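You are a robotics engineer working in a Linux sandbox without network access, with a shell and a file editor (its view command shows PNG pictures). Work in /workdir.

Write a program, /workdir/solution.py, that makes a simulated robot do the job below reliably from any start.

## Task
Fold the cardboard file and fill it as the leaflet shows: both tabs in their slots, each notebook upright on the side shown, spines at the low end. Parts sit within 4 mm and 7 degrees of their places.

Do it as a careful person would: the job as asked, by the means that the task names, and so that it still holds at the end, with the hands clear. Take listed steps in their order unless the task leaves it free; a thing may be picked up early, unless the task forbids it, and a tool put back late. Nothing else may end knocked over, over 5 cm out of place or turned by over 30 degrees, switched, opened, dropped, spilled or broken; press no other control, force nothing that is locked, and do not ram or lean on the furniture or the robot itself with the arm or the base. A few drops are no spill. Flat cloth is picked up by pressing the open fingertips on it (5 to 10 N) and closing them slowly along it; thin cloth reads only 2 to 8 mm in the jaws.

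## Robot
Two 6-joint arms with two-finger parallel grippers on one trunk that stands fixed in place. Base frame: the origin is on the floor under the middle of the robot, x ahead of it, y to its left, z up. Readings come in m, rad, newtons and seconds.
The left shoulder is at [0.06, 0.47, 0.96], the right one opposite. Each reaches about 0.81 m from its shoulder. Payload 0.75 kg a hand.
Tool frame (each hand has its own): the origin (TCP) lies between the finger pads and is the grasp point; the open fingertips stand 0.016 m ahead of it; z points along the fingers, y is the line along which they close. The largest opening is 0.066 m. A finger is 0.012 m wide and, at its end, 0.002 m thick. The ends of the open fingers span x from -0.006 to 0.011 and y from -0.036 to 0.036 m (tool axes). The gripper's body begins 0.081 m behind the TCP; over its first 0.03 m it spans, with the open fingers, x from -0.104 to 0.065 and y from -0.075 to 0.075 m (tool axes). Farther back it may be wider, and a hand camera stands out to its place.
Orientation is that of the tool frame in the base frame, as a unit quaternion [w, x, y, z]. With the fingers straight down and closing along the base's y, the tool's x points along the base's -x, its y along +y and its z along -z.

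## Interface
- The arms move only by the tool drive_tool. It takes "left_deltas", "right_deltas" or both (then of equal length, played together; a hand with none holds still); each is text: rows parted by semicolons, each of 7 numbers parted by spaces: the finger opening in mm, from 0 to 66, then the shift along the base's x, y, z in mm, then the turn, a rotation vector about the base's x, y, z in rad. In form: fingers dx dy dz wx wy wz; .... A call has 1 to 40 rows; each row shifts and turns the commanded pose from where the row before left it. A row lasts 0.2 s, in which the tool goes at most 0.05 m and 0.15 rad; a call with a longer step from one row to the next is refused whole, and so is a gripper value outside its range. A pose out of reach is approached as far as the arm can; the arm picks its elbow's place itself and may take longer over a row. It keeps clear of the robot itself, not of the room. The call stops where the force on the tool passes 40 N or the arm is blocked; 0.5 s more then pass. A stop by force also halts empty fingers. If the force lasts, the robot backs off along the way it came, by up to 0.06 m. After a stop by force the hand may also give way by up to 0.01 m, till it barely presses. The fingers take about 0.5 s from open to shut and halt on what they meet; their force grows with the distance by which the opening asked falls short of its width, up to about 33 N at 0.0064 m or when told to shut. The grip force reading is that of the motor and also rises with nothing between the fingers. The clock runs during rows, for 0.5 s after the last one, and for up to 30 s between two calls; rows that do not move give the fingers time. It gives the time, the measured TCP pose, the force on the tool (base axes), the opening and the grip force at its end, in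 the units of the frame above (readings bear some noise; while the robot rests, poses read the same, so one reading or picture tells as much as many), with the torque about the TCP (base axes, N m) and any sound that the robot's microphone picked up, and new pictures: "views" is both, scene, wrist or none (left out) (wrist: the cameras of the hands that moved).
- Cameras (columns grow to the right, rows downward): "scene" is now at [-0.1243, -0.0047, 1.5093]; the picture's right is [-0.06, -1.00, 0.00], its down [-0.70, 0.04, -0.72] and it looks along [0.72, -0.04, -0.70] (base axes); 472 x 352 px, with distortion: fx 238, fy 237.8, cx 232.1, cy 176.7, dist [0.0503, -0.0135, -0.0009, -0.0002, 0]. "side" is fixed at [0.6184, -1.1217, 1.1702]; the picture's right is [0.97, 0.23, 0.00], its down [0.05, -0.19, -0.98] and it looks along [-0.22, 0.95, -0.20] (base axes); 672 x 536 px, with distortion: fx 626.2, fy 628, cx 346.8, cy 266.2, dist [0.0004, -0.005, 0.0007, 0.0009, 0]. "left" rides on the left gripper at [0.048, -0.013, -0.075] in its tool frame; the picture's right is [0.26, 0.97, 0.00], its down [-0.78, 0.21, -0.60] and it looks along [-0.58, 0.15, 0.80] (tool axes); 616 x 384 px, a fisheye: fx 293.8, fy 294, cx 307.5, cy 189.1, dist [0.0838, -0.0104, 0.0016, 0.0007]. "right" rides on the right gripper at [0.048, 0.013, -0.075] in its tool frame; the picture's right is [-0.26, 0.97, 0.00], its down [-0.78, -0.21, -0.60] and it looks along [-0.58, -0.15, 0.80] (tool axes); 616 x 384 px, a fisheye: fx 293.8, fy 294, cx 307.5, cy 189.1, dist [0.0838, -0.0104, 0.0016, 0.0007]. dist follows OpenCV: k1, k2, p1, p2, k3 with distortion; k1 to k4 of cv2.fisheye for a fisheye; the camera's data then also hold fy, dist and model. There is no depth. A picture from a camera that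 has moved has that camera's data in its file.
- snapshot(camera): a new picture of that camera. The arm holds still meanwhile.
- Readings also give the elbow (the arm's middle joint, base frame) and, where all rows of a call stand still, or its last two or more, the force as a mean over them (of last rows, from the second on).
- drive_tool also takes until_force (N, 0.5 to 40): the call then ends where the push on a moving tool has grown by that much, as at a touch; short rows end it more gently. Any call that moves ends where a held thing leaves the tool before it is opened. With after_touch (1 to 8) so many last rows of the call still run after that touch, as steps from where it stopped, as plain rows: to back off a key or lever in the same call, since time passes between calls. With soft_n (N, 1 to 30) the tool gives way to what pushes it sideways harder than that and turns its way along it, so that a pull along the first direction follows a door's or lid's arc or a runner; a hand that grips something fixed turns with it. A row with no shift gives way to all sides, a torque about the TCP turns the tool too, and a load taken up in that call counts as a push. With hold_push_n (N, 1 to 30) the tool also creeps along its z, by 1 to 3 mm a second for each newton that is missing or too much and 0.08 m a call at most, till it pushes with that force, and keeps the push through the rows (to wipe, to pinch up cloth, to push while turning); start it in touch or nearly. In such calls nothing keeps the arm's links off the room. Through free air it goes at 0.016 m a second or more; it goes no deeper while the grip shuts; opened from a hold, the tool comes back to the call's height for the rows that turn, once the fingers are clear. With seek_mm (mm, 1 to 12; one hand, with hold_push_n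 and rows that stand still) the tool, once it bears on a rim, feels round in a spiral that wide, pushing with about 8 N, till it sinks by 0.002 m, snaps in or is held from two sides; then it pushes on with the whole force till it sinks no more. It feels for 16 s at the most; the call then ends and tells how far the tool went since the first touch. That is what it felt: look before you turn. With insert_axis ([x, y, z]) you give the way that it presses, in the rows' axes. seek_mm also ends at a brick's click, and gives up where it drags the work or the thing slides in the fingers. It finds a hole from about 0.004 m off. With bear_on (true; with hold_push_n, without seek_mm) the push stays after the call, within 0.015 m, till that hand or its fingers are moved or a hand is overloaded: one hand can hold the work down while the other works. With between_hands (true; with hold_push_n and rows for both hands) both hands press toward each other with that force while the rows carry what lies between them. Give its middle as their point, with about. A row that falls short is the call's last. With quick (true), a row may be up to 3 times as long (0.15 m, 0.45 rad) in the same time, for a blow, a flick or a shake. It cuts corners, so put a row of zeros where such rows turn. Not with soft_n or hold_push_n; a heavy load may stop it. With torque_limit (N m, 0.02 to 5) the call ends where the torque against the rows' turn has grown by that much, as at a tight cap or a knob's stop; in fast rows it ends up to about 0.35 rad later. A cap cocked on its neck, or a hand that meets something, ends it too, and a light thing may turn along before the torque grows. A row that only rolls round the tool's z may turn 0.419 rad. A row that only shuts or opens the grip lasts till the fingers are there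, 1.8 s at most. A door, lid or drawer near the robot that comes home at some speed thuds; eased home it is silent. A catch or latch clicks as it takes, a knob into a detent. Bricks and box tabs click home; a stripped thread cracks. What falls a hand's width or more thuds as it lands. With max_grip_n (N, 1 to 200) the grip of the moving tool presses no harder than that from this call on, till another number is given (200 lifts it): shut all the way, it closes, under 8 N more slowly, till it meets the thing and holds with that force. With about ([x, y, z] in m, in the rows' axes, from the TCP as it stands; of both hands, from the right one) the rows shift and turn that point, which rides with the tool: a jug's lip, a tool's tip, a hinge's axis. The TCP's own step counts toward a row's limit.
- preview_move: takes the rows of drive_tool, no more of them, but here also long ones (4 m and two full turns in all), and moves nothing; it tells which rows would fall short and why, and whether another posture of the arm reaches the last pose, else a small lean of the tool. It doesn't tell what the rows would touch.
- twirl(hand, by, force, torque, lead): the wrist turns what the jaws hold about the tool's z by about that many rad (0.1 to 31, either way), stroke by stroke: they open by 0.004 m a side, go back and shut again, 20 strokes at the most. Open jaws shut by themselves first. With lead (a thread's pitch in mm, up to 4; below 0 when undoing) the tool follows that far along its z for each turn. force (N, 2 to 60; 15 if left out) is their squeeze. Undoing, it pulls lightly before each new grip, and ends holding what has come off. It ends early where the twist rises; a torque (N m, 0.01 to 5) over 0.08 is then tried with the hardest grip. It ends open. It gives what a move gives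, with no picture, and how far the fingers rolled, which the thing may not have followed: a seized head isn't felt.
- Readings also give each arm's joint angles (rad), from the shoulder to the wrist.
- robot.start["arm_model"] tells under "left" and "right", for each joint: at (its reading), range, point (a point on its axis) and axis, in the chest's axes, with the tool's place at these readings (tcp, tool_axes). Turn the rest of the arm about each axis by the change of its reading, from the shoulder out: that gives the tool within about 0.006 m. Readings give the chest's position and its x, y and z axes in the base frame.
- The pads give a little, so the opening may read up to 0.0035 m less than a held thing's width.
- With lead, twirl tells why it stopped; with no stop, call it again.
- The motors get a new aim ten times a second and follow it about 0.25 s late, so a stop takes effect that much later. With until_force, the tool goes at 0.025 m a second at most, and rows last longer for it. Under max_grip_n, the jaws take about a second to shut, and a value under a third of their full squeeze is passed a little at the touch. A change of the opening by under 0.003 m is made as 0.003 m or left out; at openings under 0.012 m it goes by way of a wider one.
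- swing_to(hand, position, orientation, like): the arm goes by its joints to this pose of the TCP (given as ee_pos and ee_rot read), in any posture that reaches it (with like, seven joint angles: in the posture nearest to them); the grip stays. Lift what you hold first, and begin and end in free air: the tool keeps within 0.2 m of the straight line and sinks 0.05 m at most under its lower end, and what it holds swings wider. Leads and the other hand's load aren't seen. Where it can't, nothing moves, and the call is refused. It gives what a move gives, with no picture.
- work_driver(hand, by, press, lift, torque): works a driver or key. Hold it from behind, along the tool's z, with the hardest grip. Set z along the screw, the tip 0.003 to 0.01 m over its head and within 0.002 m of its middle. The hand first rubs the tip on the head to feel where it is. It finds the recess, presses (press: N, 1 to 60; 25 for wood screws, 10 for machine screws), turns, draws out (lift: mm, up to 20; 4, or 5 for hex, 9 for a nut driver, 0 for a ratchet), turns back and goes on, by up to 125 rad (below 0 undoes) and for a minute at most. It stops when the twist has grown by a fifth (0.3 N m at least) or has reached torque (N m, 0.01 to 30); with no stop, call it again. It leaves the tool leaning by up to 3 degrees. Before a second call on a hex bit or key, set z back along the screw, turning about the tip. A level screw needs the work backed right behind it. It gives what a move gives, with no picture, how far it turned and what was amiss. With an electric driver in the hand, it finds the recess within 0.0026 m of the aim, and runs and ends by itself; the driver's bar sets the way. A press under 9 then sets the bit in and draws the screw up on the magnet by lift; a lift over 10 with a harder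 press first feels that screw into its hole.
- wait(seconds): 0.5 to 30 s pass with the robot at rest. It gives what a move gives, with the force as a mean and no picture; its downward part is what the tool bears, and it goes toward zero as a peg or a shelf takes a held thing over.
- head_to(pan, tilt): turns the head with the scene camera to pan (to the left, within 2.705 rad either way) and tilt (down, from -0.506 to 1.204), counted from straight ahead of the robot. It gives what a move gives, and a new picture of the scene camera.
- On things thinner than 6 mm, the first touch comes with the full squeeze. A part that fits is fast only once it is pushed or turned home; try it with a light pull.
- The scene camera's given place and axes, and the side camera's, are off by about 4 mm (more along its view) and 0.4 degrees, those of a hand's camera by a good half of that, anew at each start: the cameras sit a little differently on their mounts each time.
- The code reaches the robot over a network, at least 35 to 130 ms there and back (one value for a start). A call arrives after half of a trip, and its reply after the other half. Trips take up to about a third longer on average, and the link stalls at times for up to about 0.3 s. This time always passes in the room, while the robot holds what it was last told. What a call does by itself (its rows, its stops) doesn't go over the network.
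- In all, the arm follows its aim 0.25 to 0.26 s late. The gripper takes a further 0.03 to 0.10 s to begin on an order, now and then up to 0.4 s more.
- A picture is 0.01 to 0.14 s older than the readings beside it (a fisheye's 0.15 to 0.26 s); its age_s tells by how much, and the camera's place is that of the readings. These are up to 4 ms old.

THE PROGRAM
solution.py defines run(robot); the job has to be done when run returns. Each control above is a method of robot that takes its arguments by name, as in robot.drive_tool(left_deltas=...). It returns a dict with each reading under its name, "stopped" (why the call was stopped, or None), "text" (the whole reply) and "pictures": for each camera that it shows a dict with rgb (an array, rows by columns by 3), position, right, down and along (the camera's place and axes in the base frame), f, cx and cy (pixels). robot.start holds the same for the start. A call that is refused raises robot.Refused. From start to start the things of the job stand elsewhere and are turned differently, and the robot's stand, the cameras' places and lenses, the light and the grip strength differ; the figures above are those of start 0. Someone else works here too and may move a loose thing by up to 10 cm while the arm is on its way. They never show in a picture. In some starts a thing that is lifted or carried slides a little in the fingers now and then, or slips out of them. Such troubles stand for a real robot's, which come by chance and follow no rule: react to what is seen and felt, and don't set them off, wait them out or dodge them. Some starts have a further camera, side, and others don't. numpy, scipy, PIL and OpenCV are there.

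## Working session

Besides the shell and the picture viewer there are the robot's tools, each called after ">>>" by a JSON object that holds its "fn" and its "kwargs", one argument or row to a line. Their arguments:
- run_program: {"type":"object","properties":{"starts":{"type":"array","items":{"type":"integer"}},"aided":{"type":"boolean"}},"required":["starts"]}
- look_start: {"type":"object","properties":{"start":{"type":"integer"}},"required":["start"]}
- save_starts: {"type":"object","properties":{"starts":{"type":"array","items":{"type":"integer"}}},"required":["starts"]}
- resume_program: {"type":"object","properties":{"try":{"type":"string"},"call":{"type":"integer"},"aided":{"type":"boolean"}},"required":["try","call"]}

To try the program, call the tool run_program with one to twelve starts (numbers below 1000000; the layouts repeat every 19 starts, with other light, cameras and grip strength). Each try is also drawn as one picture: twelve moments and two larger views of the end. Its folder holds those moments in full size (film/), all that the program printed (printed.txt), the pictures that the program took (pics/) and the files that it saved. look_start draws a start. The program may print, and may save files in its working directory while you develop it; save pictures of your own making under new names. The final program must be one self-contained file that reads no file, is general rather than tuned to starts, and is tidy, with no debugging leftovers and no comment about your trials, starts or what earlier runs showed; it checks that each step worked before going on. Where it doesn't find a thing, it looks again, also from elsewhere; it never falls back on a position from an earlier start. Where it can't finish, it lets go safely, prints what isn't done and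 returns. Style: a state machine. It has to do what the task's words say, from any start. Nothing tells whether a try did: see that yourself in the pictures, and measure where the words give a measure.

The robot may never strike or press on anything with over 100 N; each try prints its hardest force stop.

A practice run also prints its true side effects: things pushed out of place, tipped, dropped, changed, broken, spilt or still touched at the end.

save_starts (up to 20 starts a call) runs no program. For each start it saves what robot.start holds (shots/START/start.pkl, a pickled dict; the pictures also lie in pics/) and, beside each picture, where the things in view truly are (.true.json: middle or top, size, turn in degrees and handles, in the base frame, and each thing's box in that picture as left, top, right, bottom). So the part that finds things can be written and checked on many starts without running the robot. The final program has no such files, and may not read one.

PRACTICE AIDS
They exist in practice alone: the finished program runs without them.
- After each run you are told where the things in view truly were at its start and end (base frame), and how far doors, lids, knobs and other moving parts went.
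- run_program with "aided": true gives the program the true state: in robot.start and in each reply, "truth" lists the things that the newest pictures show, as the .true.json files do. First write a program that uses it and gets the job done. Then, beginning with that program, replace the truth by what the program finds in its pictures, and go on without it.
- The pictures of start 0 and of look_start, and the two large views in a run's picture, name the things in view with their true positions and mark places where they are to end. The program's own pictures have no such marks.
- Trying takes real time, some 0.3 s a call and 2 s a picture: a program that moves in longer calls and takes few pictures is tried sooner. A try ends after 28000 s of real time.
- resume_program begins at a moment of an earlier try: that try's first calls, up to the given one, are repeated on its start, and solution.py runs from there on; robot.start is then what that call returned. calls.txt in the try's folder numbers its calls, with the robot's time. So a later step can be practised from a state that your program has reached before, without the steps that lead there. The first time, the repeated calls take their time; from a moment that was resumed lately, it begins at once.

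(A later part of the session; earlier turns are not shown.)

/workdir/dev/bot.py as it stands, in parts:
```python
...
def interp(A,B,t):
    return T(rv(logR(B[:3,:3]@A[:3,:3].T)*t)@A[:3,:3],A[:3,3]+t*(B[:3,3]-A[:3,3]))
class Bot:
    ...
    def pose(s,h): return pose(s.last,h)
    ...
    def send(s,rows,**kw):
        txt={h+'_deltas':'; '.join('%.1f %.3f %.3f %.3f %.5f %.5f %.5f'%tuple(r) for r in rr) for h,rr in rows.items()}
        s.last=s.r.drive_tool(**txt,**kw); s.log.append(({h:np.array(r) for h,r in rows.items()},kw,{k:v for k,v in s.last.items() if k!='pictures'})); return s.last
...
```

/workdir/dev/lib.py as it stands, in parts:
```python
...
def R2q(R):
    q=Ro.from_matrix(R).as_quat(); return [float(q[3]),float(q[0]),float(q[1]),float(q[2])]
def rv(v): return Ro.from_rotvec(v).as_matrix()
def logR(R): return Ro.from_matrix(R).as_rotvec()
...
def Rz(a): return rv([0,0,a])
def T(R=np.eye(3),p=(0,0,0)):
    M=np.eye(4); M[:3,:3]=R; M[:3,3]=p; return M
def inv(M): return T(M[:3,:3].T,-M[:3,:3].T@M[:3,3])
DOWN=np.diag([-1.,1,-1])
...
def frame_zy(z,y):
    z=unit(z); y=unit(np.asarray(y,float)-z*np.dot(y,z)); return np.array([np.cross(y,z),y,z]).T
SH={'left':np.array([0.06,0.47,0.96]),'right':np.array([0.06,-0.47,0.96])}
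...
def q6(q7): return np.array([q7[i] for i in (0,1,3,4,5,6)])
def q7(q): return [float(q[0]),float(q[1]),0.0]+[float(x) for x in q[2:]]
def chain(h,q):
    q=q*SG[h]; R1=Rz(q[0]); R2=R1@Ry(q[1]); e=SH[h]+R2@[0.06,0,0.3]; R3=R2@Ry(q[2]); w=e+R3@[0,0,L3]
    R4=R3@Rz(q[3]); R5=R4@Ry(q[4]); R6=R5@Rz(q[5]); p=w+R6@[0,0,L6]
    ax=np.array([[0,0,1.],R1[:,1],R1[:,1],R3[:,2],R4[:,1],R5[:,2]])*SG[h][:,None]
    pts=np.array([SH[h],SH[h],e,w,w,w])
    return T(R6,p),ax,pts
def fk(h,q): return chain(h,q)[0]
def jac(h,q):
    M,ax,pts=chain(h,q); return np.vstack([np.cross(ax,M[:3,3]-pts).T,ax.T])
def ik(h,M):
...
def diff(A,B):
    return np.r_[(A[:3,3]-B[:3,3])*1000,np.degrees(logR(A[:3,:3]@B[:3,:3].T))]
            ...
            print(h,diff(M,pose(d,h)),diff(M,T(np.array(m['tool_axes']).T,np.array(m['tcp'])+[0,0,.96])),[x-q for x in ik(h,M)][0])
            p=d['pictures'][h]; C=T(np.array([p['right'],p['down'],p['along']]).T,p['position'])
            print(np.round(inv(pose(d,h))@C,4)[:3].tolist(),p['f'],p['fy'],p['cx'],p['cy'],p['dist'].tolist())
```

```bash
cd /workdir; cat >> dev/lib.py <<'EOF'
def torque(h,q,com=(-0.015,0,-0.13),mh=0.9):
    M,ax,pts=chain(h,q); g=np.array([0,0,-9.81]); t=np.zeros(6)
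    for k,p,m in [(2,.6*pts[2]+.4*pts[1],0.8),(3,.5*pts[3]+.5*pts[2],0.75),(6,M[:3,3]+M[:3,:3]@com,mh)]:
        t[:k]+=(ax[:k]*np.cross(p-pts[:k],g*m)).sum(1)
    return t
def near(h,M,q):
    s=ik(h,M)
    return min(s,key=lambda x:abs(x-q).sum()) if s else None
EOF
cat > dev/an4.py <<'EOF'
import sys; sys.path.insert(0,'/workdir/dev')
from bot import *
for run in ['004_start5','004_start13','004_start17']:
    data=pickle.load(open(f'runs/{run}/servo.pkl','rb'))
    for i,(h,A,B,r,w) in enumerate(data):
        if r['stopped']: print('STOP',i,h,r['stopped'],B[:3,3],r[h+'_ee_pos'],r[h+'_ft_force']); data=data[:i]; break
    for hh in SH:
        rows=[]
        for h,A,B,r,w in data:
            if h!=hh: continue
            q=q6(w[h+'_joint angles']); qc=near(h,B,q); qp=near(h,interp(B,A,0.1),q)
            if qc is None or qp is None: continue
            qm=near(h,pose(w,h),q); qr=near(h,pose(r,h),q)
            rows.append((qc-qm,qc-qp,torque(h,q),qm-qr))
        if len(rows)<10: continue
        E,D,G,S=map(np.array,zip(*rows)); print(run,hh,len(E),'settle',np.abs(S).max(0)*1000,np.abs(S).mean(0)*1000)
        for j in range(6):
            k=abs(D[:,j])>0.006; sg=np.sign(D[k,j]); g=G[k,j]
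            A=np.c_[g,sg,sg*abs(g),np.ones(k.sum())] if j in (1,2) else np.c_[g,sg]; x=np.linalg.lstsq(A,E[k,j],rcond=1e-6)[0]
            print('  ',j,k.sum(),x*1000,'res',(np.std(A@x-E[k,j])*1000).round(2))
        if run=='004_start5' and hh=='right':
            for j in (1,2): 
                o=np.argsort(G[:,j]); print(np.c_[G[o,j],D[o,j]*1000,E[o,j]*1000].T)
EOF
python3 dev/an4.py
```

```text
004_start5 left 38 settle [ 4.87  6.82 12.42 15.6   8.78 14.38] [0.95 1.65 3.01 2.48 2.42 2.73]
   0 23 [0.   0.41] res 5.97
   1 27 [-6.89  9.24  1.25 30.19] res 11.65
   2 30 [ -4.51 -25.55   7.83  26.3 ] res 17.04
   3 31 [-31.68   8.29] res 17.79
   4 32 [-43.74  -3.67] res 19.63
   5 28 [-334.84    8.79] res 20.54
004_start5 right 38 settle [ 6.43  6.58 11.05 15.17  8.17 11.11] [0.95 1.85 3.28 2.06 2.33 2.18]
   0 21 [ 0.  -1.6] res 5.64
   1 27 [-0.87 13.19  0.76 12.06] res 7.58
   2 27 [ -8.11 -72.5   21.49   9.14] res 15.25
   3 28 [13.58  3.05] res 16.14
   4 28 [22.27  5.93] res 10.83
   5 29 [-150.78   -2.51] res 14.21
[[  2.23   2.53   2.55   2.68   4.04   4.21   4.25   4.32   4.38   4.42   4.45   4.56   4.57   5.02   5.19   5.21   5.22   5.23   5.27   5.51   5.6    5.62   5.63   5.81   6.33   6.61   6.68   6.94
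    6.97   7.35   7.35   7.41   7.94   7.98   8.57   8.9    9.04   9.14]
 [  7.88  -1.9    6.79 -98.05   5.33 -38.26 -22.44  65.    -3.64   3.86   7.47 -36.88   0.89  38.8   41.39  -0.21  17.31 -42.42   1.9   -2.08  -3.11 -41.57   2.42  -7.22 -16.69   8.99  -9.55  85.75
   78.28  64.48  36.12   0.63  97.39  89.71 167.97 115.23  84.06 124.14]
 [ 19.13  -2.98  32.28  -2.44 -19.48 -18.09  -3.75  14.92 -12.54  21.13  29.13  -2.45   6.82  23.67  25.04  -3.89  22.92  -5.11  28.2  -11.11 -25.51 -14.99   3.57 -28.67  -0.54  33.56  -7.72  20.47
   35.15  32.53  21.66  24.04  12.75  18.84  32.15  14.68  31.68  21.24]]
[[   3.6     3.63    3.63    3.66    3.68    3.68    3.71    3.72    3.73    3.76    3.8     3.82    3.85    3.9     3.91    3.92    3.93    3.95    3.97    3.99    3.99    4.      4.02    4.02
     4.02    4.08    4.09    4.09    4.1     4.1     4.1     4.13    4.16    4.21    4.21    4.23    4.25    4.25]
 [-258.31   69.78    4.19   -4.93   52.2   -92.85    9.44    4.71  -70.44   57.99   -0.3   -23.74   -5.37 -118.21   31.27  -11.51 -136.38    9.28   -8.55    3.28  -92.99  -13.25    4.38  -84.87
  -164.85    3.44  -60.64   40.32   58.47 -138.55    4.24   80.47 -204.37  -94.77   38.48   -0.92    2.95   17.72]
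 [ -62.84   -6.88   -9.08  -33.58  -22.72  -33.88  -19.46  -25.83  -15.23   -3.84  -10.14    2.47   13.69  -33.51    2.41  -10.37  -50.13  -28.76  -26.94   -4.29  -41.3   -22.93   -9.93  -49.62
   -30.99  -21.22  -31.69  -22.06    3.2   -31.52   -4.17   -8.13  -55.21  -68.74  -12.31  -21.39   -6.19    2.42]]
STOP 70 left stopped in row 12 (left hand): the force on the tool passed its limit at 47 N (the readings are from after the stop); the commanded pose is now the measured one [0.62 0.75 0.98] [0.6037, 0.7356, 0.9873] [-2.5, -2.0, 7.4]
004_start13 left 35 settle [ 4.02  5.32  9.03 12.76  7.94  7.46] [0.99 1.69 2.96 2.76 2.45 2.26]
   0 21 [0.   0.07] res 5.1
   1 24 [-5.68 -2.16  2.77 28.37] res 7.64
   2 27 [  4.73   9.42  -1.52 -13.93] res 7.51
   3 29 [-24.95   8.34] res 14.85
   4 29 [-40.62  -0.45] res 13.81
   5 26 [-286.51    7.18] res 15.36
004_start13 right 35 settle [ 5.65  4.96  9.14 13.71  7.74  8.1 ] [1.47 1.58 2.55 2.62 1.97 1.93]
   0 20 [ 0.   -1.14] res 5.71
   1 26 [-1.99  7.66  1.17 14.47] res 9.08
   2 26 [ -14.25 -102.2    27.91   45.2 ] res 11.84
   3 26 [2.84 3.45] res 19.44
   4 26 [0.85 1.89] res 9.98
   5 27 [-259.92    0.07] res 15.72
004_start17 left 38 settle [ 4.42  4.48  6.91 25.98  7.46 22.67] [1.03 1.39 2.49 2.77 2.16 2.73]
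   0 23 [0.   0.67] res 5.19
   1 26 [-4.43  5.08  1.91 15.63] res 7.21
   2 30 [ 0.25 -0.04  1.73  1.06] res 9.22
   3 31 [-12.24   6.67] res 13.0
   4 32 [-30.23  -0.3 ] res 10.92
   5 28 [-235.26    7.12] res 15.47
004_start17 right 38 settle [ 3.97 13.15 23.83  8.09 13.43 10.15] [1.31 1.65 2.95 2.76 2.19 2.18]
   0 21 [ 0.   -3.32] res 7.67
   1 28 [ 0.05 12.53  0.45  7.84] res 12.07
   2 28 [  24.31   40.62   -7.16 -121.23] res 22.55
   3 28 [47.43  3.39] res 20.66
   4 28 [10.29  4.51] res 14.89
   5 29 [ 4.17 -3.74] res 16.61
```

```bash
cd /workdir; cat > dev/an4.py <<'EOF'
import sys; sys.path.insert(0,'/workdir/dev')
from bot import *
from scipy.optimize import least_squares
for run in ['004_start5','004_start13','004_start17']:
    data=pickle.load(open(f'runs/{run}/servo.pkl','rb'))
    for i,(h,A,B,r,w) in enumerate(data):
        if r['stopped']: data=data[:i]; break
    tx=set(l for d in data for l in d[3]['text'].split('\n') if ':' not in l or len(l)>70); print(list(tx)[:3])
    for hh in SH:
      for key in (3,4):
        rows=[]
        for d in data:
            h,A,B,r,w=d
            if h!=hh: continue
            q=q6(w[h+'_joint angles']); qc=near(h,B,q); qp=near(h,interp(B,A,0.1),q)
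            if qc is None or qp is None: continue
            qm=near(h,pose(d[key],h),q)
            rows.append((qc-qm,qc-qp,torque(h,q),np.linalg.inv(jac(h,qc)),B[:3,:3]))
        E,D,G,Ji,R=map(np.array,zip(*rows)); K=abs(D)>0.008
        def res(x):
            Ec=E+np.einsum('nij,nj->ni',Ji,np.c_[np.tile(x[:3],(len(E),1)),R@x[3:6]])
            return ((Ec-x[6:12]*G-np.sign(D)*(x[12:18]+x[18:24]*abs(G)))*K)
        s=least_squares(lambda x:np.r_[res(x).ravel()*1000,x[6:12]*30,x[18:24]*[100,100,100,100,100,100]],np.zeros(24),loss='soft_l1',f_scale=2)
        x=s.x*1000; print(run,hh,key,'off',x[:6],'\n   g',x[6:12],'f',x[12:18],'fg',x[18:],'rms',np.sqrt((res(s.x)**2).sum(0)/K.sum(0))*1000)
EOF
python3 dev/an4.py
```

```text
['left hand out of reach, approached as far as the arm can: row 4 (row 4: joint 5 at its end (1 is at the shoulder); short by 0.003 m and 0.0 rad)']
004_start5 left 3 off [-0.13  0.44  7.58 17.19 -6.99  0.15] 
   g [ 0.   -3.34 -1.66  1.39  3.25 31.82] f [ 2.51  8.06 17.2   3.79  9.07  5.46] fg [ -0.     1.84  -2.     6.53 -17.98   2.63] rms [3.89 5.17 4.19 5.55 4.99 6.96]
004_start5 left 4 off [  0.54   0.75   8.28  17.9  -10.25  -1.16] 
   g [ 0.   -3.29 -2.   -7.79 -0.08 22.32] f [ 1.6   6.67 18.76  1.51  7.24  2.68] fg [ -0.     1.77  -3.09   5.21 -20.44   4.56] rms [3.75 4.8  3.95 7.19 5.22 8.23]
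004_start5 right 3 off [ -4.27   1.06   6.79  -7.55 -21.13   6.78] 
   g [ -0.    -3.35  -1.54 -17.27  -6.33  30.27] f [  3.75  13.41 -24.01   6.41   5.96   4.03] fg [ 0.    1.16  8.45 -8.43  5.1   0.49] rms [2.23 5.83 8.15 4.37 4.06 5.02]
004_start5 right 4 off [ -4.17   1.37   6.99  -8.51 -20.88   5.55] 
   g [ -0.    -3.12  -1.69 -12.42  -7.01  42.98] f [  2.63  15.5  -20.83   4.14   5.23   2.39] fg [-0.    0.3   6.81 -1.79  3.2  -2.98] rms [2.07 5.92 8.59 3.35 4.31 4.68]
['right_joint angles: [-0.155, -0.143, 0.0, 1.855, -0.682, 0.733, -0.007]']
004_start13 left 3 off [  2.65  -0.25   8.84  14.9  -12.5   -2.76] 
   g [-0.   -2.14 -3.99 -1.44 -3.37 34.67] f [ 1.77 12.05 14.74  1.94  9.48  4.62] fg [-0.    0.85 -1.57  9.95 -9.27 -2.21] rms [3.65 5.34 5.33 5.33 5.56 4.86]
004_start13 left 4 off [  2.77  -0.28   8.9   15.22 -14.07  -2.2 ] 
   g [-0.   -2.24 -3.77 -8.04 -8.07 57.76] f [ 0.45  9.08 22.92  0.85  7.72  3.7 ] fg [ -0.     0.91  -4.51   5.85 -12.69  -3.17] rms [4.08 4.72 4.81 4.28 5.22 5.16]
004_start13 right 3 off [ -2.03   0.98   7.78 -10.05 -20.41   5.78] 
   g [ -0.    -2.28  -2.58 -17.93 -15.96  18.89] f [  2.61  18.48 -30.86   6.41   5.86   1.88] fg [-0.   -0.38  9.72 -8.72  0.02 81.47] rms [2.13 8.7  8.86 6.12 4.11 4.53]
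004_start13 right 4 off [ -1.95   1.     7.62  -9.82 -21.19   5.78] 
   g [  0.    -2.35  -2.28 -17.1  -19.42   5.21] f [  1.47  16.19 -26.48   3.96   2.69   3.22] fg [-0.   -0.18  8.16 -5.19  0.59 34.57] rms [2.68 8.46 8.83 3.7  4.33 4.9 ]
['right_joint angles: [-0.272, -0.169, 0.0, 1.632, -0.003, 1.691, -0.272]']
004_start17 left 3 off [-0.25  0.05  6.15  8.05 -6.16 -1.86] 
   g [-0.   -3.35 -1.91 -1.88 -1.67 16.33] f [  1.94   6.71 -15.56   6.77   9.29   5.6 ] fg [  0.     2.07   6.74  -7.46 -12.86   1.95] rms [3.97 6.18 5.69 6.64 5.4  8.34]
004_start17 left 4 off [ 0.97  0.12  6.22  7.96 -8.81 -1.25] 
   g [-0.   -2.95 -2.54 -6.12 -2.33 28.16] f [  0.71   3.38 -12.81   4.     7.63   4.34] fg [  0.     2.34   5.43  -5.86 -20.02   5.54] rms [4.22 5.57 5.73 7.7  5.25 9.62]
004_start17 right 3 off [ -3.37   2.31   5.73  11.51 -21.09   5.5 ] 
   g [ -0.    -2.76  -1.36 -16.59 -20.02  24.78] f [ 2.69 13.08  1.47  6.01  6.64  3.65] fg [ -0.     0.77   2.57 -10.71  -9.73  -1.33] rms [ 3.27  9.42 13.97  4.44  5.95  6.62]
004_start17 right 4 off [ -3.44   2.2    5.13  11.32 -21.24   5.79] 
   g [ -0.    -2.67  -0.92 -14.45 -25.77  12.29] f [  0.91  13.69 -25.71   1.52   3.34   2.61] fg [ 0.    0.35  8.43 -3.78 -4.57  2.59] rms [ 3.82 11.05 17.45  5.17  7.25  7.21]
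```

```bash
cd /workdir; cat > solution.py <<'EOF'
import sys; sys.path.insert(0,'/workdir/dev')
from bot import *
def run(robot):
    b=Bot(robot); h='left'; out=open('out.txt','w')
    def pr(tag):
        q=b.q(h); qm=near(h,b.pose(h),q); print(tag,diff(b.pose(h),b.cmd[h]),(near(h,b.cmd[h],q)-qm)*1000,np.array(b.last[h+'_ft_force']),b.last['time_s'],file=out)
    def move(B,v=0.03,still=0):
        b.send({h:b.rows(b.cmd[h],[B],66,v)+[[66,0,0,0,0,0,0]]*still}); b.cmd[h]=B
    def wait(t=0.5): b.last=robot.wait(seconds=t); pr('  wait')
    A=T(DOWN,[0.42,0.2,0.85]); B=T(DOWN,[0.38,0.3,0.95])
    for k in range(3):
        move(B); move(A); pr('fast')
        if k==0: wait(); wait(); wait(3)
    for k in range(3):
        move(B); move(A,0.006); pr('slow')
        if k==0: wait(); wait()
    for k in range(3):
        move(B); move(A,0.02,4); pr('still')
    for d in [(0,0,-2)]*3+[(0,0,3)]*6+[(2,0,0)]*4+[(-2,0,0)]*4:
        move(T(p=np.array(d)/1000)@b.cmd[h]); pr(str(d))
    out.close()
EOF
```

```text
(no output)
```

>>> {"fn": "resume_program", "kwargs": {
  "try": "004_start5",
  "call": 1
}}

```text
start 5: the program ran to its end; ended at 68 s after 40 calls; force stops 0; side effects: none; picture: runs/005_start5/film.png
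truly, at the start (base frame, m): cardboard file middle [0.419, 0.108, 0.741], turned -96.0 degrees; orange notebook middle [0.377, -0.295, 0.842], turned -5.0 degrees; green notebook middle [0.371, -0.367, 0.855], turned -5.0 degrees; cardboard file first side middle [0.337, 0.104, 0.741], turned to -0.0 degrees (shut 90.0, open 0.0); cardboard file first side tall ear middle [0.319, 0.01, 0.741], turned to 0.0 degrees (shut 90.0, open 0.0); cardboard file tall outer wall middle [0.403, -0.049, 0.741], turned to 0.0 degrees (shut 90.0, open 0.0); notebook rack middle [0.374, -0.331, 0.775], turned -95.0 degrees; cardboard file second side middle [0.499, 0.088, 0.741], turned to -0.0 degrees (shut 90.0, open 0.0); cardboard file first side low ear middle [0.372, 0.22, 0.741], turned to 0.0 degrees (shut 90.0, open 0.0); cardboard file second side tall ear middle [0.498, -0.008, 0.741], turned to 0.0 degrees (shut 90.0, open 0.0); cardboard file tall wall top middle [0.397, -0.113, 0.741], turned to -0.0 degrees (shut 90.0, open 0.0); cardboard file low outer wall middle [0.432, 0.234, 0.741], turned to 0.0 degrees (shut 90.0, open 0.0); cardboard file tall inner wall middle [0.391, -0.175, 0.741], turned to -0.0 degrees (shut 90.0, open 0.0); cardboard file second side low ear middle [0.488, 0.209, 0.741], turned to 0.0 degrees (shut 90.0, open 0.0); cardboard file low wall top middle [0.435, 0.266, 0.741], turned to -0.0 degrees (shut 90.0, open 0.0); cardboard file low inner wall middle [0.438, 0.297, 0.741], turned to -0.0 degrees (shut 90.0, open 0.0)
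truly, at the end (base frame, m): cardboard file middle [0.419, 0.108, 0.741], turned -96.0 degrees; orange notebook middle [0.377, -0.295, 0.842], turned -5.0 degrees; green notebook middle [0.371, -0.367, 0.855], turned -5.0 degrees; cardboard file low outer wall middle [0.432, 0.234, 0.741], turned to 0.0 degrees (shut 90.0, open 0.0); cardboard file first side low ear middle [0.372, 0.22, 0.741], turned to 0.0 degrees (shut 90.0, open 0.0); cardboard file low wall top middle [0.435, 0.266, 0.741], turned to -0.0 degrees (shut 90.0, open 0.0); cardboard file second side low ear middle [0.488, 0.209, 0.741], turned to 0.0 degrees (shut 90.0, open 0.0); cardboard file low inner wall middle [0.438, 0.297, 0.741], turned to -0.0 degrees (shut 90.0, open 0.0); cardboard file first side middle [0.337, 0.104, 0.741], turned to -0.0 degrees (shut 90.0, open 0.0); cardboard file second side middle [0.499, 0.088, 0.741], turned to -0.0 degrees (shut 90.0, open 0.0); cardboard file first side tall ear middle [0.319, 0.01, 0.741], turned to 0.0 degrees (shut 90.0, open 0.0); cardboard file second side tall ear middle [0.498, -0.008, 0.741], turned to 0.0 degrees (shut 90.0, open 0.0); cardboard file tall outer wall middle [0.403, -0.049, 0.741], turned to 0.0 degrees (shut 90.0, open 0.0); cardboard file tall wall top middle [0.397, -0.113, 0.741], turned to -0.0 degrees (shut 90.0, open 0.0); notebook rack middle [0.374, -0.331, 0.775], turned -95.0 degrees; file leaflet middle [0.715, 0.017, 0.873], turned -100.0 degrees
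truly, parts that move: cardboard file first side turns from 90 (shut) to 0 (open) degrees: -0 at the start, -0 to -0 on the way, -0 at the end; cardboard file first side tall ear turns from 90 (shut) to 0 (open) degrees: 0 at the start, 0 to 0 on the way, 0 at the end; cardboard file tall outer wall turns from 90 (shut) to 0 (open) degrees: 0 at the start, 0 to 0 on the way, 0 at the end; cardboard file second side turns from 90 (shut) to 0 (open) degrees: -0 at the start, -0 to -0 on the way, -0 at the end; cardboard file first side low ear turns from 90 (shut) to 0 (open) degrees: 0 at the start, 0 to 0 on the way, 0 at the end; cardboard file second side tall ear turns from 90 (shut) to 0 (open) degrees: 0 at the start, 0 to 0 on the way, 0 at the end; cardboard file tall wall top turns from 90 (shut) to 0 (open) degrees: -0 at the start, -0 to -0 on the way, -0 at the end; cardboard file low outer wall turns from 90 (shut) to 0 (open) degrees: 0 at the start, 0 to 0 on the way, 0 at the end
```

```bash
cd /workdir; cat $(ls -d runs/* | tail -1)/out.txt
```

```text
fast [-7.1   6.    2.6  -0.11  0.69 -0.11] [  5.19  25.92 -34.65 -10.1    0.26  12.28] [-4.9  5.9 -0.5] 6.1
  wait [-6.4   5.2   2.   -0.11  0.57 -0.11] [  4.14  22.89 -31.77  -8.74   2.02  10.56] [-4.3  4.2  1.4] 7.2
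  wait [-6.2   4.9   2.1  -0.23  0.57 -0.11] [  4.59  22.77 -31.17 -10.6    2.73  11.94] [-3.6  4.8  0.6] 8.2
  wait [-5.4   4.3   2.5  -0.34  0.46 -0.11] [  4.77  22.18 -28.62 -11.09   3.56  12.36] [-4.2  2.7  0.3] 11.8
fast [-8.    6.3   2.2  -0.11  0.69 -0.11] [  4.52  27.8  -39.42 -10.12   3.15  11.65] [-5.2  3.8  0.1] 14.9
fast [-7.1   7.1   1.8  -0.11  0.69 -0.11] [  7.19  26.44 -38.63 -10.1    3.7   14.31] [-6.   4.7  0.3] 18.1
slow [-6.5   5.8   1.7  -0.11  0.69 -0.11] [  5.63  22.71 -32.64 -10.1    1.45  12.73] [-5.4  4.4  0.4] 25.2
  wait [-6.1   5.4   1.8  -0.23  0.57 -0.11] [  5.63  22.88 -32.53 -10.6    3.96  13.  ] [-5.5  5.   0.9] 26.3
  wait [-6.    5.    2.   -0.23  0.57 -0.11] [  5.04  22.32 -30.78 -10.6    2.79  12.39] [-5.2  4.9  0.5] 27.4
slow [-6.2   6.2   2.2  -0.11  0.69 -0.11] [  6.76  23.54 -32.12 -10.09   0.09  13.84] [-5.8  5.1  1. ] 34.5
slow [-6.2   5.7   1.8  -0.11  0.69 -0.11] [  5.86  22.03 -31.08 -10.1    0.57  12.94] [-4.9  4.6  0.6] 41.6
still [-6.9   6.1   1.4  -0.11  0.57 -0.11] [  5.1   24.54 -36.92  -8.75   5.52  11.55] [-6.6  4.3  0.6] 46.1
still [-6.3   6.2   2.1  -0.11  0.57 -0.11] [  6.09  24.52 -34.17  -8.73   2.78  12.5 ] [-5.2  3.9  1.4] 50.7
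still [-5.7   5.5   1.5  -0.23  0.57 -0.11] [  6.35  21.64 -31.56 -10.6    4.23  13.72] [-5.7  4.9  0.9] 55.2
(0, 0, -2) [-5.1   4.6   3.2  -0.34  0.46 -0.11] [  5.72  23.16 -27.67 -11.11   1.62  13.35] [-3.5  2.   1.2] 56.0
(0, 0, -2) [-4.    3.8   4.   -0.46  0.23 -0.11] [  5.4   23.14 -24.61 -10.25   2.99  12.64] [-2.5  2.1  2.2] 56.8
(0, 0, -2) [-3.6   3.3   5.   -0.46  0.11 -0.11] [  4.5   23.99 -22.27  -8.88   1.42  11.06] [-1.7  1.5  2.8] 57.5
(0, 0, 3) [-3.7   3.3   1.8  -0.46  0.11 -0.11] [  4.36  18.82 -25.67  -8.89   9.99  10.93] [-0.6  1.   1.3] 58.3
(0, 0, 3) [-4.7   4.4  -1.   -0.34  0.46 -0.11] [  5.89  14.9  -29.65 -11.14  11.86  13.59] [-4.4  2.9 -1.3] 59.1
(0, 0, 3) [-5.8   5.   -3.8   0.    0.8  -0.11] [  4.94   9.07 -30.36  -9.63  10.02  11.82] [-4.2  3.5 -1. ] 59.8
(0, 0, 3) [-6.7   5.8  -6.6   0.23  1.15 -0.11] [  5.34   3.83 -32.13  -9.99   9.82  12.36] [-3.4  2.8 -2.9] 60.6
(0, 0, 3) [-7.    6.   -8.7   0.46  1.26 -0.11] [  4.39  -0.7  -32.35  -7.65  10.6   10.2 ] [-3.9  3.1 -3.3] 61.3
(0, 0, 3) [-6.6   5.7  -9.7   0.46  1.38 -0.11] [  4.91  -4.45 -29.66  -8.96  10.04  11.32] [-3.4  1.8 -3.2] 62.1
(2, 0, 0) [-7.9   5.2  -8.9   0.46  1.38 -0.11] [  2.29  -0.9  -32.6   -8.94   9.44   8.66] [-2.6  1.9 -2.7] 62.9
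(2, 0, 0) [-8.    4.7  -6.6   0.34  1.26 -0.11] [  1.47   3.94 -32.    -9.34   6.77   7.97] [-3.1  2.5 -1.7] 63.6
(2, 0, 0) [-7.5   3.3  -4.5   0.11  0.8  -0.11] [ -1.03   8.98 -32.47  -7.61  11.03   4.61] [-4.8  3.5 -2.1] 64.4
(2, 0, 0) [-6.8   3.8  -2.9   0.    0.57 -0.11] [  0.49  13.41 -33.93  -6.69  12.44   5.67] [-4.7  3.7 -1.9] 65.2
(-2, 0, 0) [-4.7   3.7  -2.8  -0.11  0.57 -0.11] [  3.76   9.09 -26.15  -8.52  10.15   9.81] [-0.2  0.2 -0.9] 65.9
(-2, 0, 0) [-2.9   3.5  -2.8  -0.11  0.57 -0.11] [  5.76   4.48 -18.28  -8.53   6.89  11.81] [ 4.  -2.6  0.5] 66.8
(-2, 0, 0) [-2.6   3.8  -3.7   0.11  0.69 -0.11] [  5.79   0.53 -14.97  -6.24   3.59  10.76] [ 5.8 -3.   0.1] 67.5
(-2, 0, 0) [-3.4   3.5  -5.5   0.23  1.03 -0.11] [  5.07  -4.55 -13.26  -8.51   0.95  11.16] [ 5.2 -5.  -0.7] 68.3
```

```bash
cd /workdir; cat > dev/bot.py <<'EOF'
import sys; sys.path.insert(0,'/workdir/dev')
from lib import *
def interp(A,B,t):
    return T(rv(logR(B[:3,:3]@A[:3,:3].T)*t)@A[:3,:3],A[:3,3]+t*(B[:3,3]-A[:3,3]))
def camT(p): return T(np.array([p['right'],p['down'],p['along']]).T,p['position'])
SAG=np.array([0,2.9,2.0,10,8,0])*1e-3
F0=np.array([3,8,9.5,5,6.5,4.5])*1e-3; F1=np.array([0,1.2,0,0,0,0])*1e-3
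OFF5={'left':np.radians([-1.35,0.2,-0.95,3.3,1.65,-0.25]),'right':np.radians([0.2,0.3,0,-1.2,0.1,-0.5])}
class Arm:
    def __init__(s,b,h):
        s.b=b; s.h=h; s.off=np.zeros(6); s.dir=np.zeros(6); s.bias=np.zeros(6); s.cmd=pose(b.last,h); s.goal=s.q(); s.open=b.last[h+'_opening']*1000
    def q(s):
        q=q6(s.b.last[s.h+'_joint angles']); J=jac(s.h,q)[:3]; e=np.array(s.b.last[s.h+'_ee_pos'])-fk(s.h,q)[:3,3]
        return q+np.linalg.solve(J.T@J+np.eye(6)*0.02,J.T@e)
    def pose(s): return fk(s.h,s.q()+s.off)
    def aim(s): return fk(s.h,s.goal+s.off)
    def force(s): return np.array(s.b.last[s.h+'_ft_force'])
    def ff(s,q,d):
        t=torque(s.h,q); return q-SAG*t+d*(F0+F1*abs(t))+s.bias
    def path(s,goals,v=0.02,w=0.1):
        A=s.aim(); out=[]
        for B in goals:
            n=max(1,int(np.ceil(max(np.linalg.norm(B[:3,3]-A[:3,3])/v,np.linalg.norm(logR(B[:3,:3]@A[:3,:3].T))/w))))
            out+=[interp(A,B,(i+1)/n) for i in range(n)]; A=B
        return out
    def rows(s,path,op):
        rows=[]; op=np.broadcast_to(s.open if op is None else op,len(path))
        for M,o in zip(path,op):
            q=near(s.h,M,s.goal+s.off)
            if q is None: raise RuntimeError('no ik %s %s'%(s.h,M[:3,3]))
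            q=q-s.off; s.dir=np.clip(s.dir+(q-s.goal)/0.0015,-1,1); s.goal=q
            C=fk(s.h,s.ff(q,s.dir)); d=C[:3,3]-s.cmd[:3,3]; a=logR(C[:3,:3]@s.cmd[:3,:3].T)
            k=min(1,0.049/max(np.linalg.norm(d),1e-9),0.148/max(np.linalg.norm(a),1e-9)); d*=k; a*=k
            s.cmd=T(rv(a)@s.cmd[:3,:3],s.cmd[:3,3]+d); rows.append([o,*d*1000,*a]); s.open=o
        return rows
    def swing(s,M,q=None):
        if q is None:
            qs=sorted(ik(s.h,M),key=lambda q:abs(q[3])+0.3*abs(q[5])); q=qs[0]
        q=q-s.off; s.dir=np.clip((q-s.q())/0.01,-1,1); s.goal=q; qc=s.ff(q,s.dir); s.cmd=fk(s.h,qc)
        s.b.last=s.b.r.swing_to(hand=s.h,position=s.cmd[:3,3].tolist(),orientation=R2q(s.cmd[:3,:3]),like=q7(qc))
    def move(s,*goals,op=None,v=0.02,w=0.1,**kw):
        return s.b.play({s.h:s.rows(s.path(goals,v,w),op)},**kw)
    def fix(s,n=2,tol=0.0012):
        for i in range(n):
            M=s.aim(); 
            if np.linalg.norm(s.pose()[:3,3]-M[:3,3])<tol: break
            q=s.q(); e=s.goal-q; same=e*s.dir>0
            s.bias+=np.where(same,e,0.5*e*0); s.dir=np.where(same|(abs(e)<0.0015),s.dir,np.sign(e)); s.bias-=np.where(~same&(abs(e)>=0.0015),0,0)
            s.move(M)
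    def grip(s,op,**kw): s.open=op; return s.b.play({s.h:[[op,0,0,0,0,0,0]]},**kw)
    def err(s): return diff(s.pose(),s.aim())
class Bot:
    def __init__(s,robot,off=None):
        s.r=robot; s.last=robot.start; s.shots=[]; s.arm={h:Arm(s,h) for h in SH}; s.L=s.arm['left']; s.R=s.arm['right']; s.out=open('out.txt','w',buffering=1); s.n=0
        if off:
            for h in SH: s.arm[h].off=off[h]
    def pr(s,*a): print(*a,file=s.out)
    def play(s,rows,**kw):
        n=max(len(r) for r in rows.values())
        rows={h:r+[[r[-1][0],0,0,0,0,0,0]]*(n-len(r)) for h,r in rows.items()}
        for i in range(0,n,40):
            txt={h+'_deltas':'; '.join('%.1f %.3f %.3f %.3f %.6f %.6f %.6f'%tuple(r) for r in rr[i:i+40]) for h,rr in rows.items()}
            s.last=s.r.drive_tool(**txt,**kw); s.n+=1
            extra=[l for l in s.last['text'].split('\n') if not l.startswith(('time_s','left_','right_','chest','head'))]
            if extra: s.pr('  TEXT',extra)
            if s.last['stopped']:
                for h in rows:
                    a=s.arm[h]; a.cmd=pose(s.last,h); a.goal=a.q()
                break
        return s.last
    def wait(s,t=0.5): s.last=s.r.wait(seconds=t)
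    def snap(s,cam):
        r=s.r.snapshot(camera=cam); s.shots.append((cam,{**s.last,**r})); s.truth={t['name'].replace('cardboard file','').strip():t for t in r.get('truth',[])}; return r['pictures'][cam]
    def angles(s,tag='',cam='side'):
        s.snap(cam); t=s.truth; ab=lambda n:''.join(w[0] for w in n.split())
        s.pr(tag,{ab(n):round(x['now']) for n,x in t.items() if 'now' in x and abs(x['now'])>0.6},(t['']['centre'],t['']['yaw'],t['']['tilt']) if '' in t else None)
    def save(s): pickle.dump((None,s.shots,s.r.start),open('log.pkl','wb'))
def tool(F,p,z,y,tip=(0,0,0.016)):
    R=F[:3,:3]@frame_zy(z,y); return T(R,F[:3,:3]@(np.array(p)/1000)+F[:3,3]-R@np.array(tip))
def dirv(az,pitch): az,pitch=np.radians([az,pitch]); return np.array([np.cos(az)*np.cos(pitch),np.sin(az)*np.cos(pitch),-np.sin(pitch)])
def local(F,M,tip=(0,0,0.016)): return (inv(F)@M@np.r_[tip,1])[:3]*1000
EOF
cat > dev/show.py <<'EOF'
import sys,glob,cv2,numpy as np,os
# show.py run cam[,cam] cols scale [x0 y0 x1 y1] [sel a:b]
run=sorted(glob.glob('/workdir/runs/*'))[-1] if sys.argv[1]=='.' else sorted(glob.glob('/workdir/runs/'+sys.argv[1]+'*'))[0]
fs=sorted(f for c in sys.argv[2].split(',') for f in glob.glob(run+'/pics/*_'+c+'.png')); cols=int(sys.argv[3]); sc=float(sys.argv[4]); rest=sys.argv[5:]
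fs=[f for f in fs if not os.path.basename(f).startswith('000_')]
if rest and (':' in rest[-1] or ',' in rest[-1]):
    s=rest.pop()
    fs=eval('fs[%s]'%s) if ':' in s else [fs[int(i)] for i in s.split(',') if i]
ims=[]
for f in fs:
    im=cv2.imread(f)
    if 'left' in f or 'right' in f: im=im[::-1,::-1]
    elif rest: x0,y0,x1,y1=map(int,rest); im=im[y0:y1,x0:x1]
    im=cv2.resize(im,None,fx=sc,fy=sc,interpolation=cv2.INTER_CUBIC if sc>1 else cv2.INTER_AREA)
    cv2.putText(im,os.path.basename(f)[:-4],(3,14),0,0.5,(0,255,255),1); ims.append(im)
H=max(i.shape[0] for i in ims); W=max(i.shape[1] for i in ims)
ims=[cv2.copyMakeBorder(i,0,H-i.shape[0],0,W-i.shape[1],0) for i in ims]
while len(ims)%cols: ims.append(ims[0]*0)
cv2.imwrite('/workdir/dev/a.png',np.vstack([np.hstack(ims[i:i+cols]) for i in range(0,len(ims),cols)]))
EOF
cat > dev/o <<'EOF'
#!/bin/bash
d=$(ls -d /workdir/runs/* | tail -1); echo $d; cat $d/out.txt; tail -5 $d/printed.txt
EOF
chmod +x dev/o
cat > solution.py <<'EOF'
import sys; sys.path.insert(0,'/workdir/dev')
from bot import *
def run(robot):
    b=Bot(robot,OFF5); L,R=b.L,b.R
    F=T(Rz(np.radians(-96)),[0.419,0.108,0.740])
    up=np.array([0,0,1.])
    R.swing(T(DOWN,[0.33,-0.25,1.08]))
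    L.swing(tool(F,(-170,-70,80),dirv(10,35),-up,(0,0.034,0.016)) if 0 else tool(F,(-170,-70,80),dirv(10,35),up,(0,-0.034,0.016)))
    b.pr('L',L.q(),L.err())
    R.grip(0)
    H=lambda z:tool(F,(70,0,z),dirv(165,55),(0,1,0) )
    Hs=[H(60),tool(F,(70,0,60),dirv(165,55),(0,-1,0))]
    b.pr([ik('right',x) for x in Hs])
    R.move(T(R.aim()[:3,:3],[0.33,-0.1,1.05]))
    H=lambda z:tool(F,(70,0,z),dirv(165,55),(0,-1,0))
    R.move(H(60)); b.pr('R',R.q(),R.err())
    for z in (25,15,10,6,2,-2,-6):
        R.move(H(z),v=0.005); b.pr('R z',z,local(F,R.pose()),R.force())
    b.angles('held')
    tip=(0,-0.034,0.016)
    S=lambda x,z:tool(F,(x,-60,z),dirv(0,33),up,tip)
    L.move(S(-140,30)); b.pr('L',L.q(),L.err())
    for z in (20,12,8,4,0,-4):
        L.move(S(-140,z),v=0.005); b.pr('L z',z,local(F,L.pose(),tip),L.force())
    b.angles('down'); b.snap('left')
    for x in (-130,-120,-110,-100,-85,-70):
        L.move(S(x,-4),v=0.003); b.pr('L x',x,local(F,L.pose(),tip),L.force()); b.angles('slide'); b.snap('left')
    L.move(S(-70,15),v=0.003); b.angles('lift'); b.snap('left')
EOF
```

```text
(no output)
```

>>> {"fn": "run_program", "kwargs": {
  "starts": [5],
  "aided": true
}}

```text
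start 5: the program ran to its end; ended at 36 s after 43 calls; force stops 0; side effects: mf is still touched; picture: runs/006_start5/film.png
truly, at the start (base frame, m): cardboard file middle [0.419, 0.108, 0.741], turned -96.0 degrees; orange notebook middle [0.377, -0.295, 0.842], turned -5.0 degrees; green notebook middle [0.371, -0.367, 0.855], turned -5.0 degrees; cardboard file first side middle [0.337, 0.104, 0.741], turned to -0.0 degrees (shut 90.0, open 0.0); cardboard file first side tall ear middle [0.319, 0.01, 0.741], turned to 0.0 degrees (shut 90.0, open 0.0); cardboard file tall outer wall middle [0.403, -0.049, 0.741], turned to 0.0 degrees (shut 90.0, open 0.0); notebook rack middle [0.374, -0.331, 0.775], turned -95.0 degrees; cardboard file second side middle [0.499, 0.088, 0.741], turned to -0.0 degrees (shut 90.0, open 0.0); cardboard file first side low ear middle [0.372, 0.22, 0.741], turned to 0.0 degrees (shut 90.0, open 0.0); cardboard file second side tall ear middle [0.498, -0.008, 0.741], turned to 0.0 degrees (shut 90.0, open 0.0); cardboard file tall wall top middle [0.397, -0.113, 0.741], turned to -0.0 degrees (shut 90.0, open 0.0); cardboard file low outer wall middle [0.432, 0.234, 0.741], turned to 0.0 degrees (shut 90.0, open 0.0); cardboard file tall inner wall middle [0.391, -0.175, 0.741], turned to -0.0 degrees (shut 90.0, open 0.0); cardboard file second side low ear middle [0.488, 0.209, 0.741], turned to 0.0 degrees (shut 90.0, open 0.0); cardboard file low wall top middle [0.435, 0.266, 0.741], turned to -0.0 degrees (shut 90.0, open 0.0); cardboard file low inner wall middle [0.438, 0.297, 0.741], turned to -0.0 degrees (shut 90.0, open 0.0)
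truly, at the end (base frame, m): cardboard file middle [0.43, 0.071, 0.741], turned -85.0 degrees; orange notebook middle [0.377, -0.295, 0.842], turned -5.0 degrees; green notebook middle [0.371, -0.367, 0.855], turned -5.0 degrees; cardboard file first side low ear middle [0.362, 0.172, 0.742], turned to 0.3 degrees (shut 90.0, open 0.0); cardboard file low outer wall middle [0.418, 0.197, 0.742], turned to 0.0 degrees (shut 90.0, open 0.0); cardboard file first side middle [0.35, 0.052, 0.742], turned to 0.0 degrees (shut 90.0, open 0.0); cardboard file low wall top middle [0.415, 0.229, 0.742], turned to 0.3 degrees (shut 90.0, open 0.0); cardboard file second side middle [0.512, 0.067, 0.742], turned to 0.0 degrees (shut 90.0, open 0.0); cardboard file low inner wall middle [0.412, 0.261, 0.742], turned to 0.0 degrees (shut 90.0, open 0.0); cardboard file first side tall ear middle [0.35, -0.044, 0.742], turned to 0.0 degrees (shut 90.0, open 0.0); cardboard file tall outer wall middle [0.445, -0.086, 0.742], turned to 0.0 degrees (shut 90.0, open 0.0); cardboard file second side tall ear middle [0.529, -0.027, 0.742], turned to 0.0 degrees (shut 90.0, open 0.0); cardboard file second side low ear middle [0.478, 0.183, 0.742], turned to 0.1 degrees (shut 90.0, open 0.0); cardboard file tall wall top middle [0.45, -0.15, 0.742], turned to -0.0 degrees (shut 90.0, open 0.0); cardboard file tall inner wall middle [0.456, -0.212, 0.742], turned to 0.0 degrees (shut 90.0, open 0.0); file leaflet middle [0.715, 0.017, 0.873], turned -100.0 degrees
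truly, parts that move: cardboard file first side turns from 90 (shut) to 0 (open) degrees: -0 at the start, -0 to -0 on the way, 0 at the end; cardboard file first side tall ear turns from 90 (shut) to 0 (open) degrees: 0 at the start, 0 to 0 on the way, 0 at the end; cardboard file tall outer wall turns from 90 (shut) to 0 (open) degrees: 0 at the start, 0 to 0 on the way, 0 at the end; cardboard file second side turns from 90 (shut) to 0 (open) degrees: -0 at the start, -0 to -0 on the way, 0 at the end; cardboard file first side low ear turns from 90 (shut) to 0 (open) degrees: 0 at the start, 0 to 0.3 on the way, 0.3 at the end; cardboard file second side tall ear turns from 90 (shut) to 0 (open) degrees: 0 at the start, 0 to 0 on the way, 0 at the end; cardboard file tall wall top turns from 90 (shut) to 0 (open) degrees: -0 at the start, -0 to -0 on the way, -0 at the end; cardboard file low outer wall turns from 90 (shut) to 0 (open) degrees: 0 at the start, 0 to 0 on the way, 0 at the end
```

```bash
cd /workdir; dev/o; python3 dev/show.py . side,left 4 0.7
```

```text
/workdir/runs/006_start5
L [0.12 0.3  2.33 1.3  0.94 2.23] [-0.33 -0.37 -1.76  0.11  0.03 -0.15]
  TEXT ["right joints allow a turn about the tool's z of: [2.269, -3.665]"]
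[[array([0.91, 0.74, 1.4 , 0.41, 0.44, 2.31]), array([ 0.91,  0.74,  1.4 , -2.73, -0.44, -0.84])], [array([ 0.91,  0.74,  1.4 ,  0.41,  0.44, -0.84]), array([ 0.91,  0.74,  1.4 , -2.73, -0.44,  2.31])]]
  TEXT ["right joints allow a turn about the tool's z of: [2.094, -4.014]"]
  TEXT ["right joints allow a turn about the tool's z of: [3.84, -2.269]"]
R [ 0.9   0.74  1.4   0.41  0.44 -0.81] [ 1.92  0.29  2.5  -0.   -0.34 -0.23]
  TEXT ["right joints allow a turn about the tool's z of: [4.014, -2.094]"]
R z 25 [68.75  2.58 28.05] [-4.8 -4.8  2.8]
  TEXT ["right joints allow a turn about the tool's z of: [4.014, -2.094]"]
R z 15 [68.88  2.75 17.72] [-5.4 -5.8  3.3]
  TEXT ["right joints allow a turn about the tool's z of: [4.014, -2.094]"]
R z 10 [68.77  2.68 12.22] [-5.8 -6.5  3.2]
  TEXT ["right joints allow a turn about the tool's z of: [4.014, -2.094]"]
R z 6 [68.75  2.67  8.56] [-5.6 -5.2  3.5]
  TEXT ["right joints allow a turn about the tool's z of: [4.014, -2.094]"]
R z 2 [67.53  3.17  7.98] [-6.7 -7.2  6. ]
  TEXT ["right joints allow a turn about the tool's z of: [4.014, -2.094]"]
R z -2 [65.91  3.99  7.63] [-5.8 -5.7  7.7]
  TEXT ["right joints allow a turn about the tool's z of: [4.014, -2.094]"]
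R z -6 [64.53  4.77  7.68] [-6.7 -8.1 10.1]
held {} ([0.422, 0.111, 0.741], -96.0, 0)
  TEXT ["left joints allow a turn about the tool's z of: [5.061, -0.873]"]
L [0.19 0.54 2.17 1.29 1.01 2.1 ] [-0.89 -0.23  0.44 -0.22 -0.03 -0.23]
  TEXT ["left joints allow a turn about the tool's z of: [5.061, -0.873]"]
L z 20 [-139.33  -59.     19.51] [-4.2  2.1  2.7]
  TEXT ["left joints allow a turn about the tool's z of: [5.061, -0.873]"]
L z 12 [-139.43  -59.72   11.72] [-4.1  0.8  2.6]
  TEXT ["left joints allow a turn about the tool's z of: [5.061, -0.873]"]
L z 8 [-139.41  -58.63    8.1 ] [-4.4  1.7  2.9]
  TEXT ["left joints allow a turn about the tool's z of: [5.061, -1.047]"]
L z 4 [-139.42  -58.98    3.9 ] [-5.2  2.6  5.1]
  TEXT ["left joints allow a turn about the tool's z of: [5.061, -1.047]"]
L z 0 [-139.54  -58.65    3.48] [-9.2  6.4 14.1]
  TEXT ["left joints allow a turn about the tool's z of: [5.061, -1.047]"]
L z -4 [-139.72  -58.56    2.87] [-13.6  11.1  23.5]
down {} ([0.422, 0.112, 0.741], -96.0, 0)
  TEXT ["left joints allow a turn about the tool's z of: [5.061, -1.047]"]
L x -130 [-136.41  -54.89    3.41] [-10.9  16.9  25.1]
slide {} ([0.423, 0.112, 0.741], -96.0, 0)
  TEXT ["left joints allow a turn about the tool's z of: [5.061, -1.047]"]
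L x -120 [-129.74  -50.85    3.31] [-7.3 17.8 21.2]
slide {} ([0.423, 0.112, 0.741], -96.0, 0)
  TEXT ["left joints allow a turn about the tool's z of: [5.061, -1.047]"]
L x -110 [-113.16  -50.98    3.62] [-3.5  9.6 16.9]
slide {} ([0.42, 0.107, 0.741], -91.0, 0)
  TEXT ["left joints allow a turn about the tool's z of: [5.061, -0.873]"]
L x -100 [-103.83  -51.34    3.45] [-6.1 10.  16.7]
slide {} ([0.422, 0.099, 0.741], -89.0, 0)
  TEXT ["left joints allow a turn about the tool's z of: [5.061, -0.873]"]
L x -85 [-88.94 -51.27   3.9 ] [-5.5 11.5 16.9]
slide {} ([0.426, 0.086, 0.741], -87.0, 0)
  TEXT ["left joints allow a turn about the tool's z of: [5.061, -0.873]"]
L x -70 [-72.78 -50.81   3.89] [-4.1  9.7 15.6]
slide {} ([0.43, 0.072, 0.741], -85.0, 0)
  TEXT ["left joints allow a turn about the tool's z of: [5.061, -0.873]"]
lift {} ([0.43, 0.071, 0.741], -85.0, 0)
```

```bash
cd /workdir; sed -i "s/'chest','head'))\]/'chest','head')) and 'joints allow' not in l]/" dev/bot.py; python3 dev/show.py . side,left 2 1.2 1,2,-4,-3
```

```text
(no output)
```

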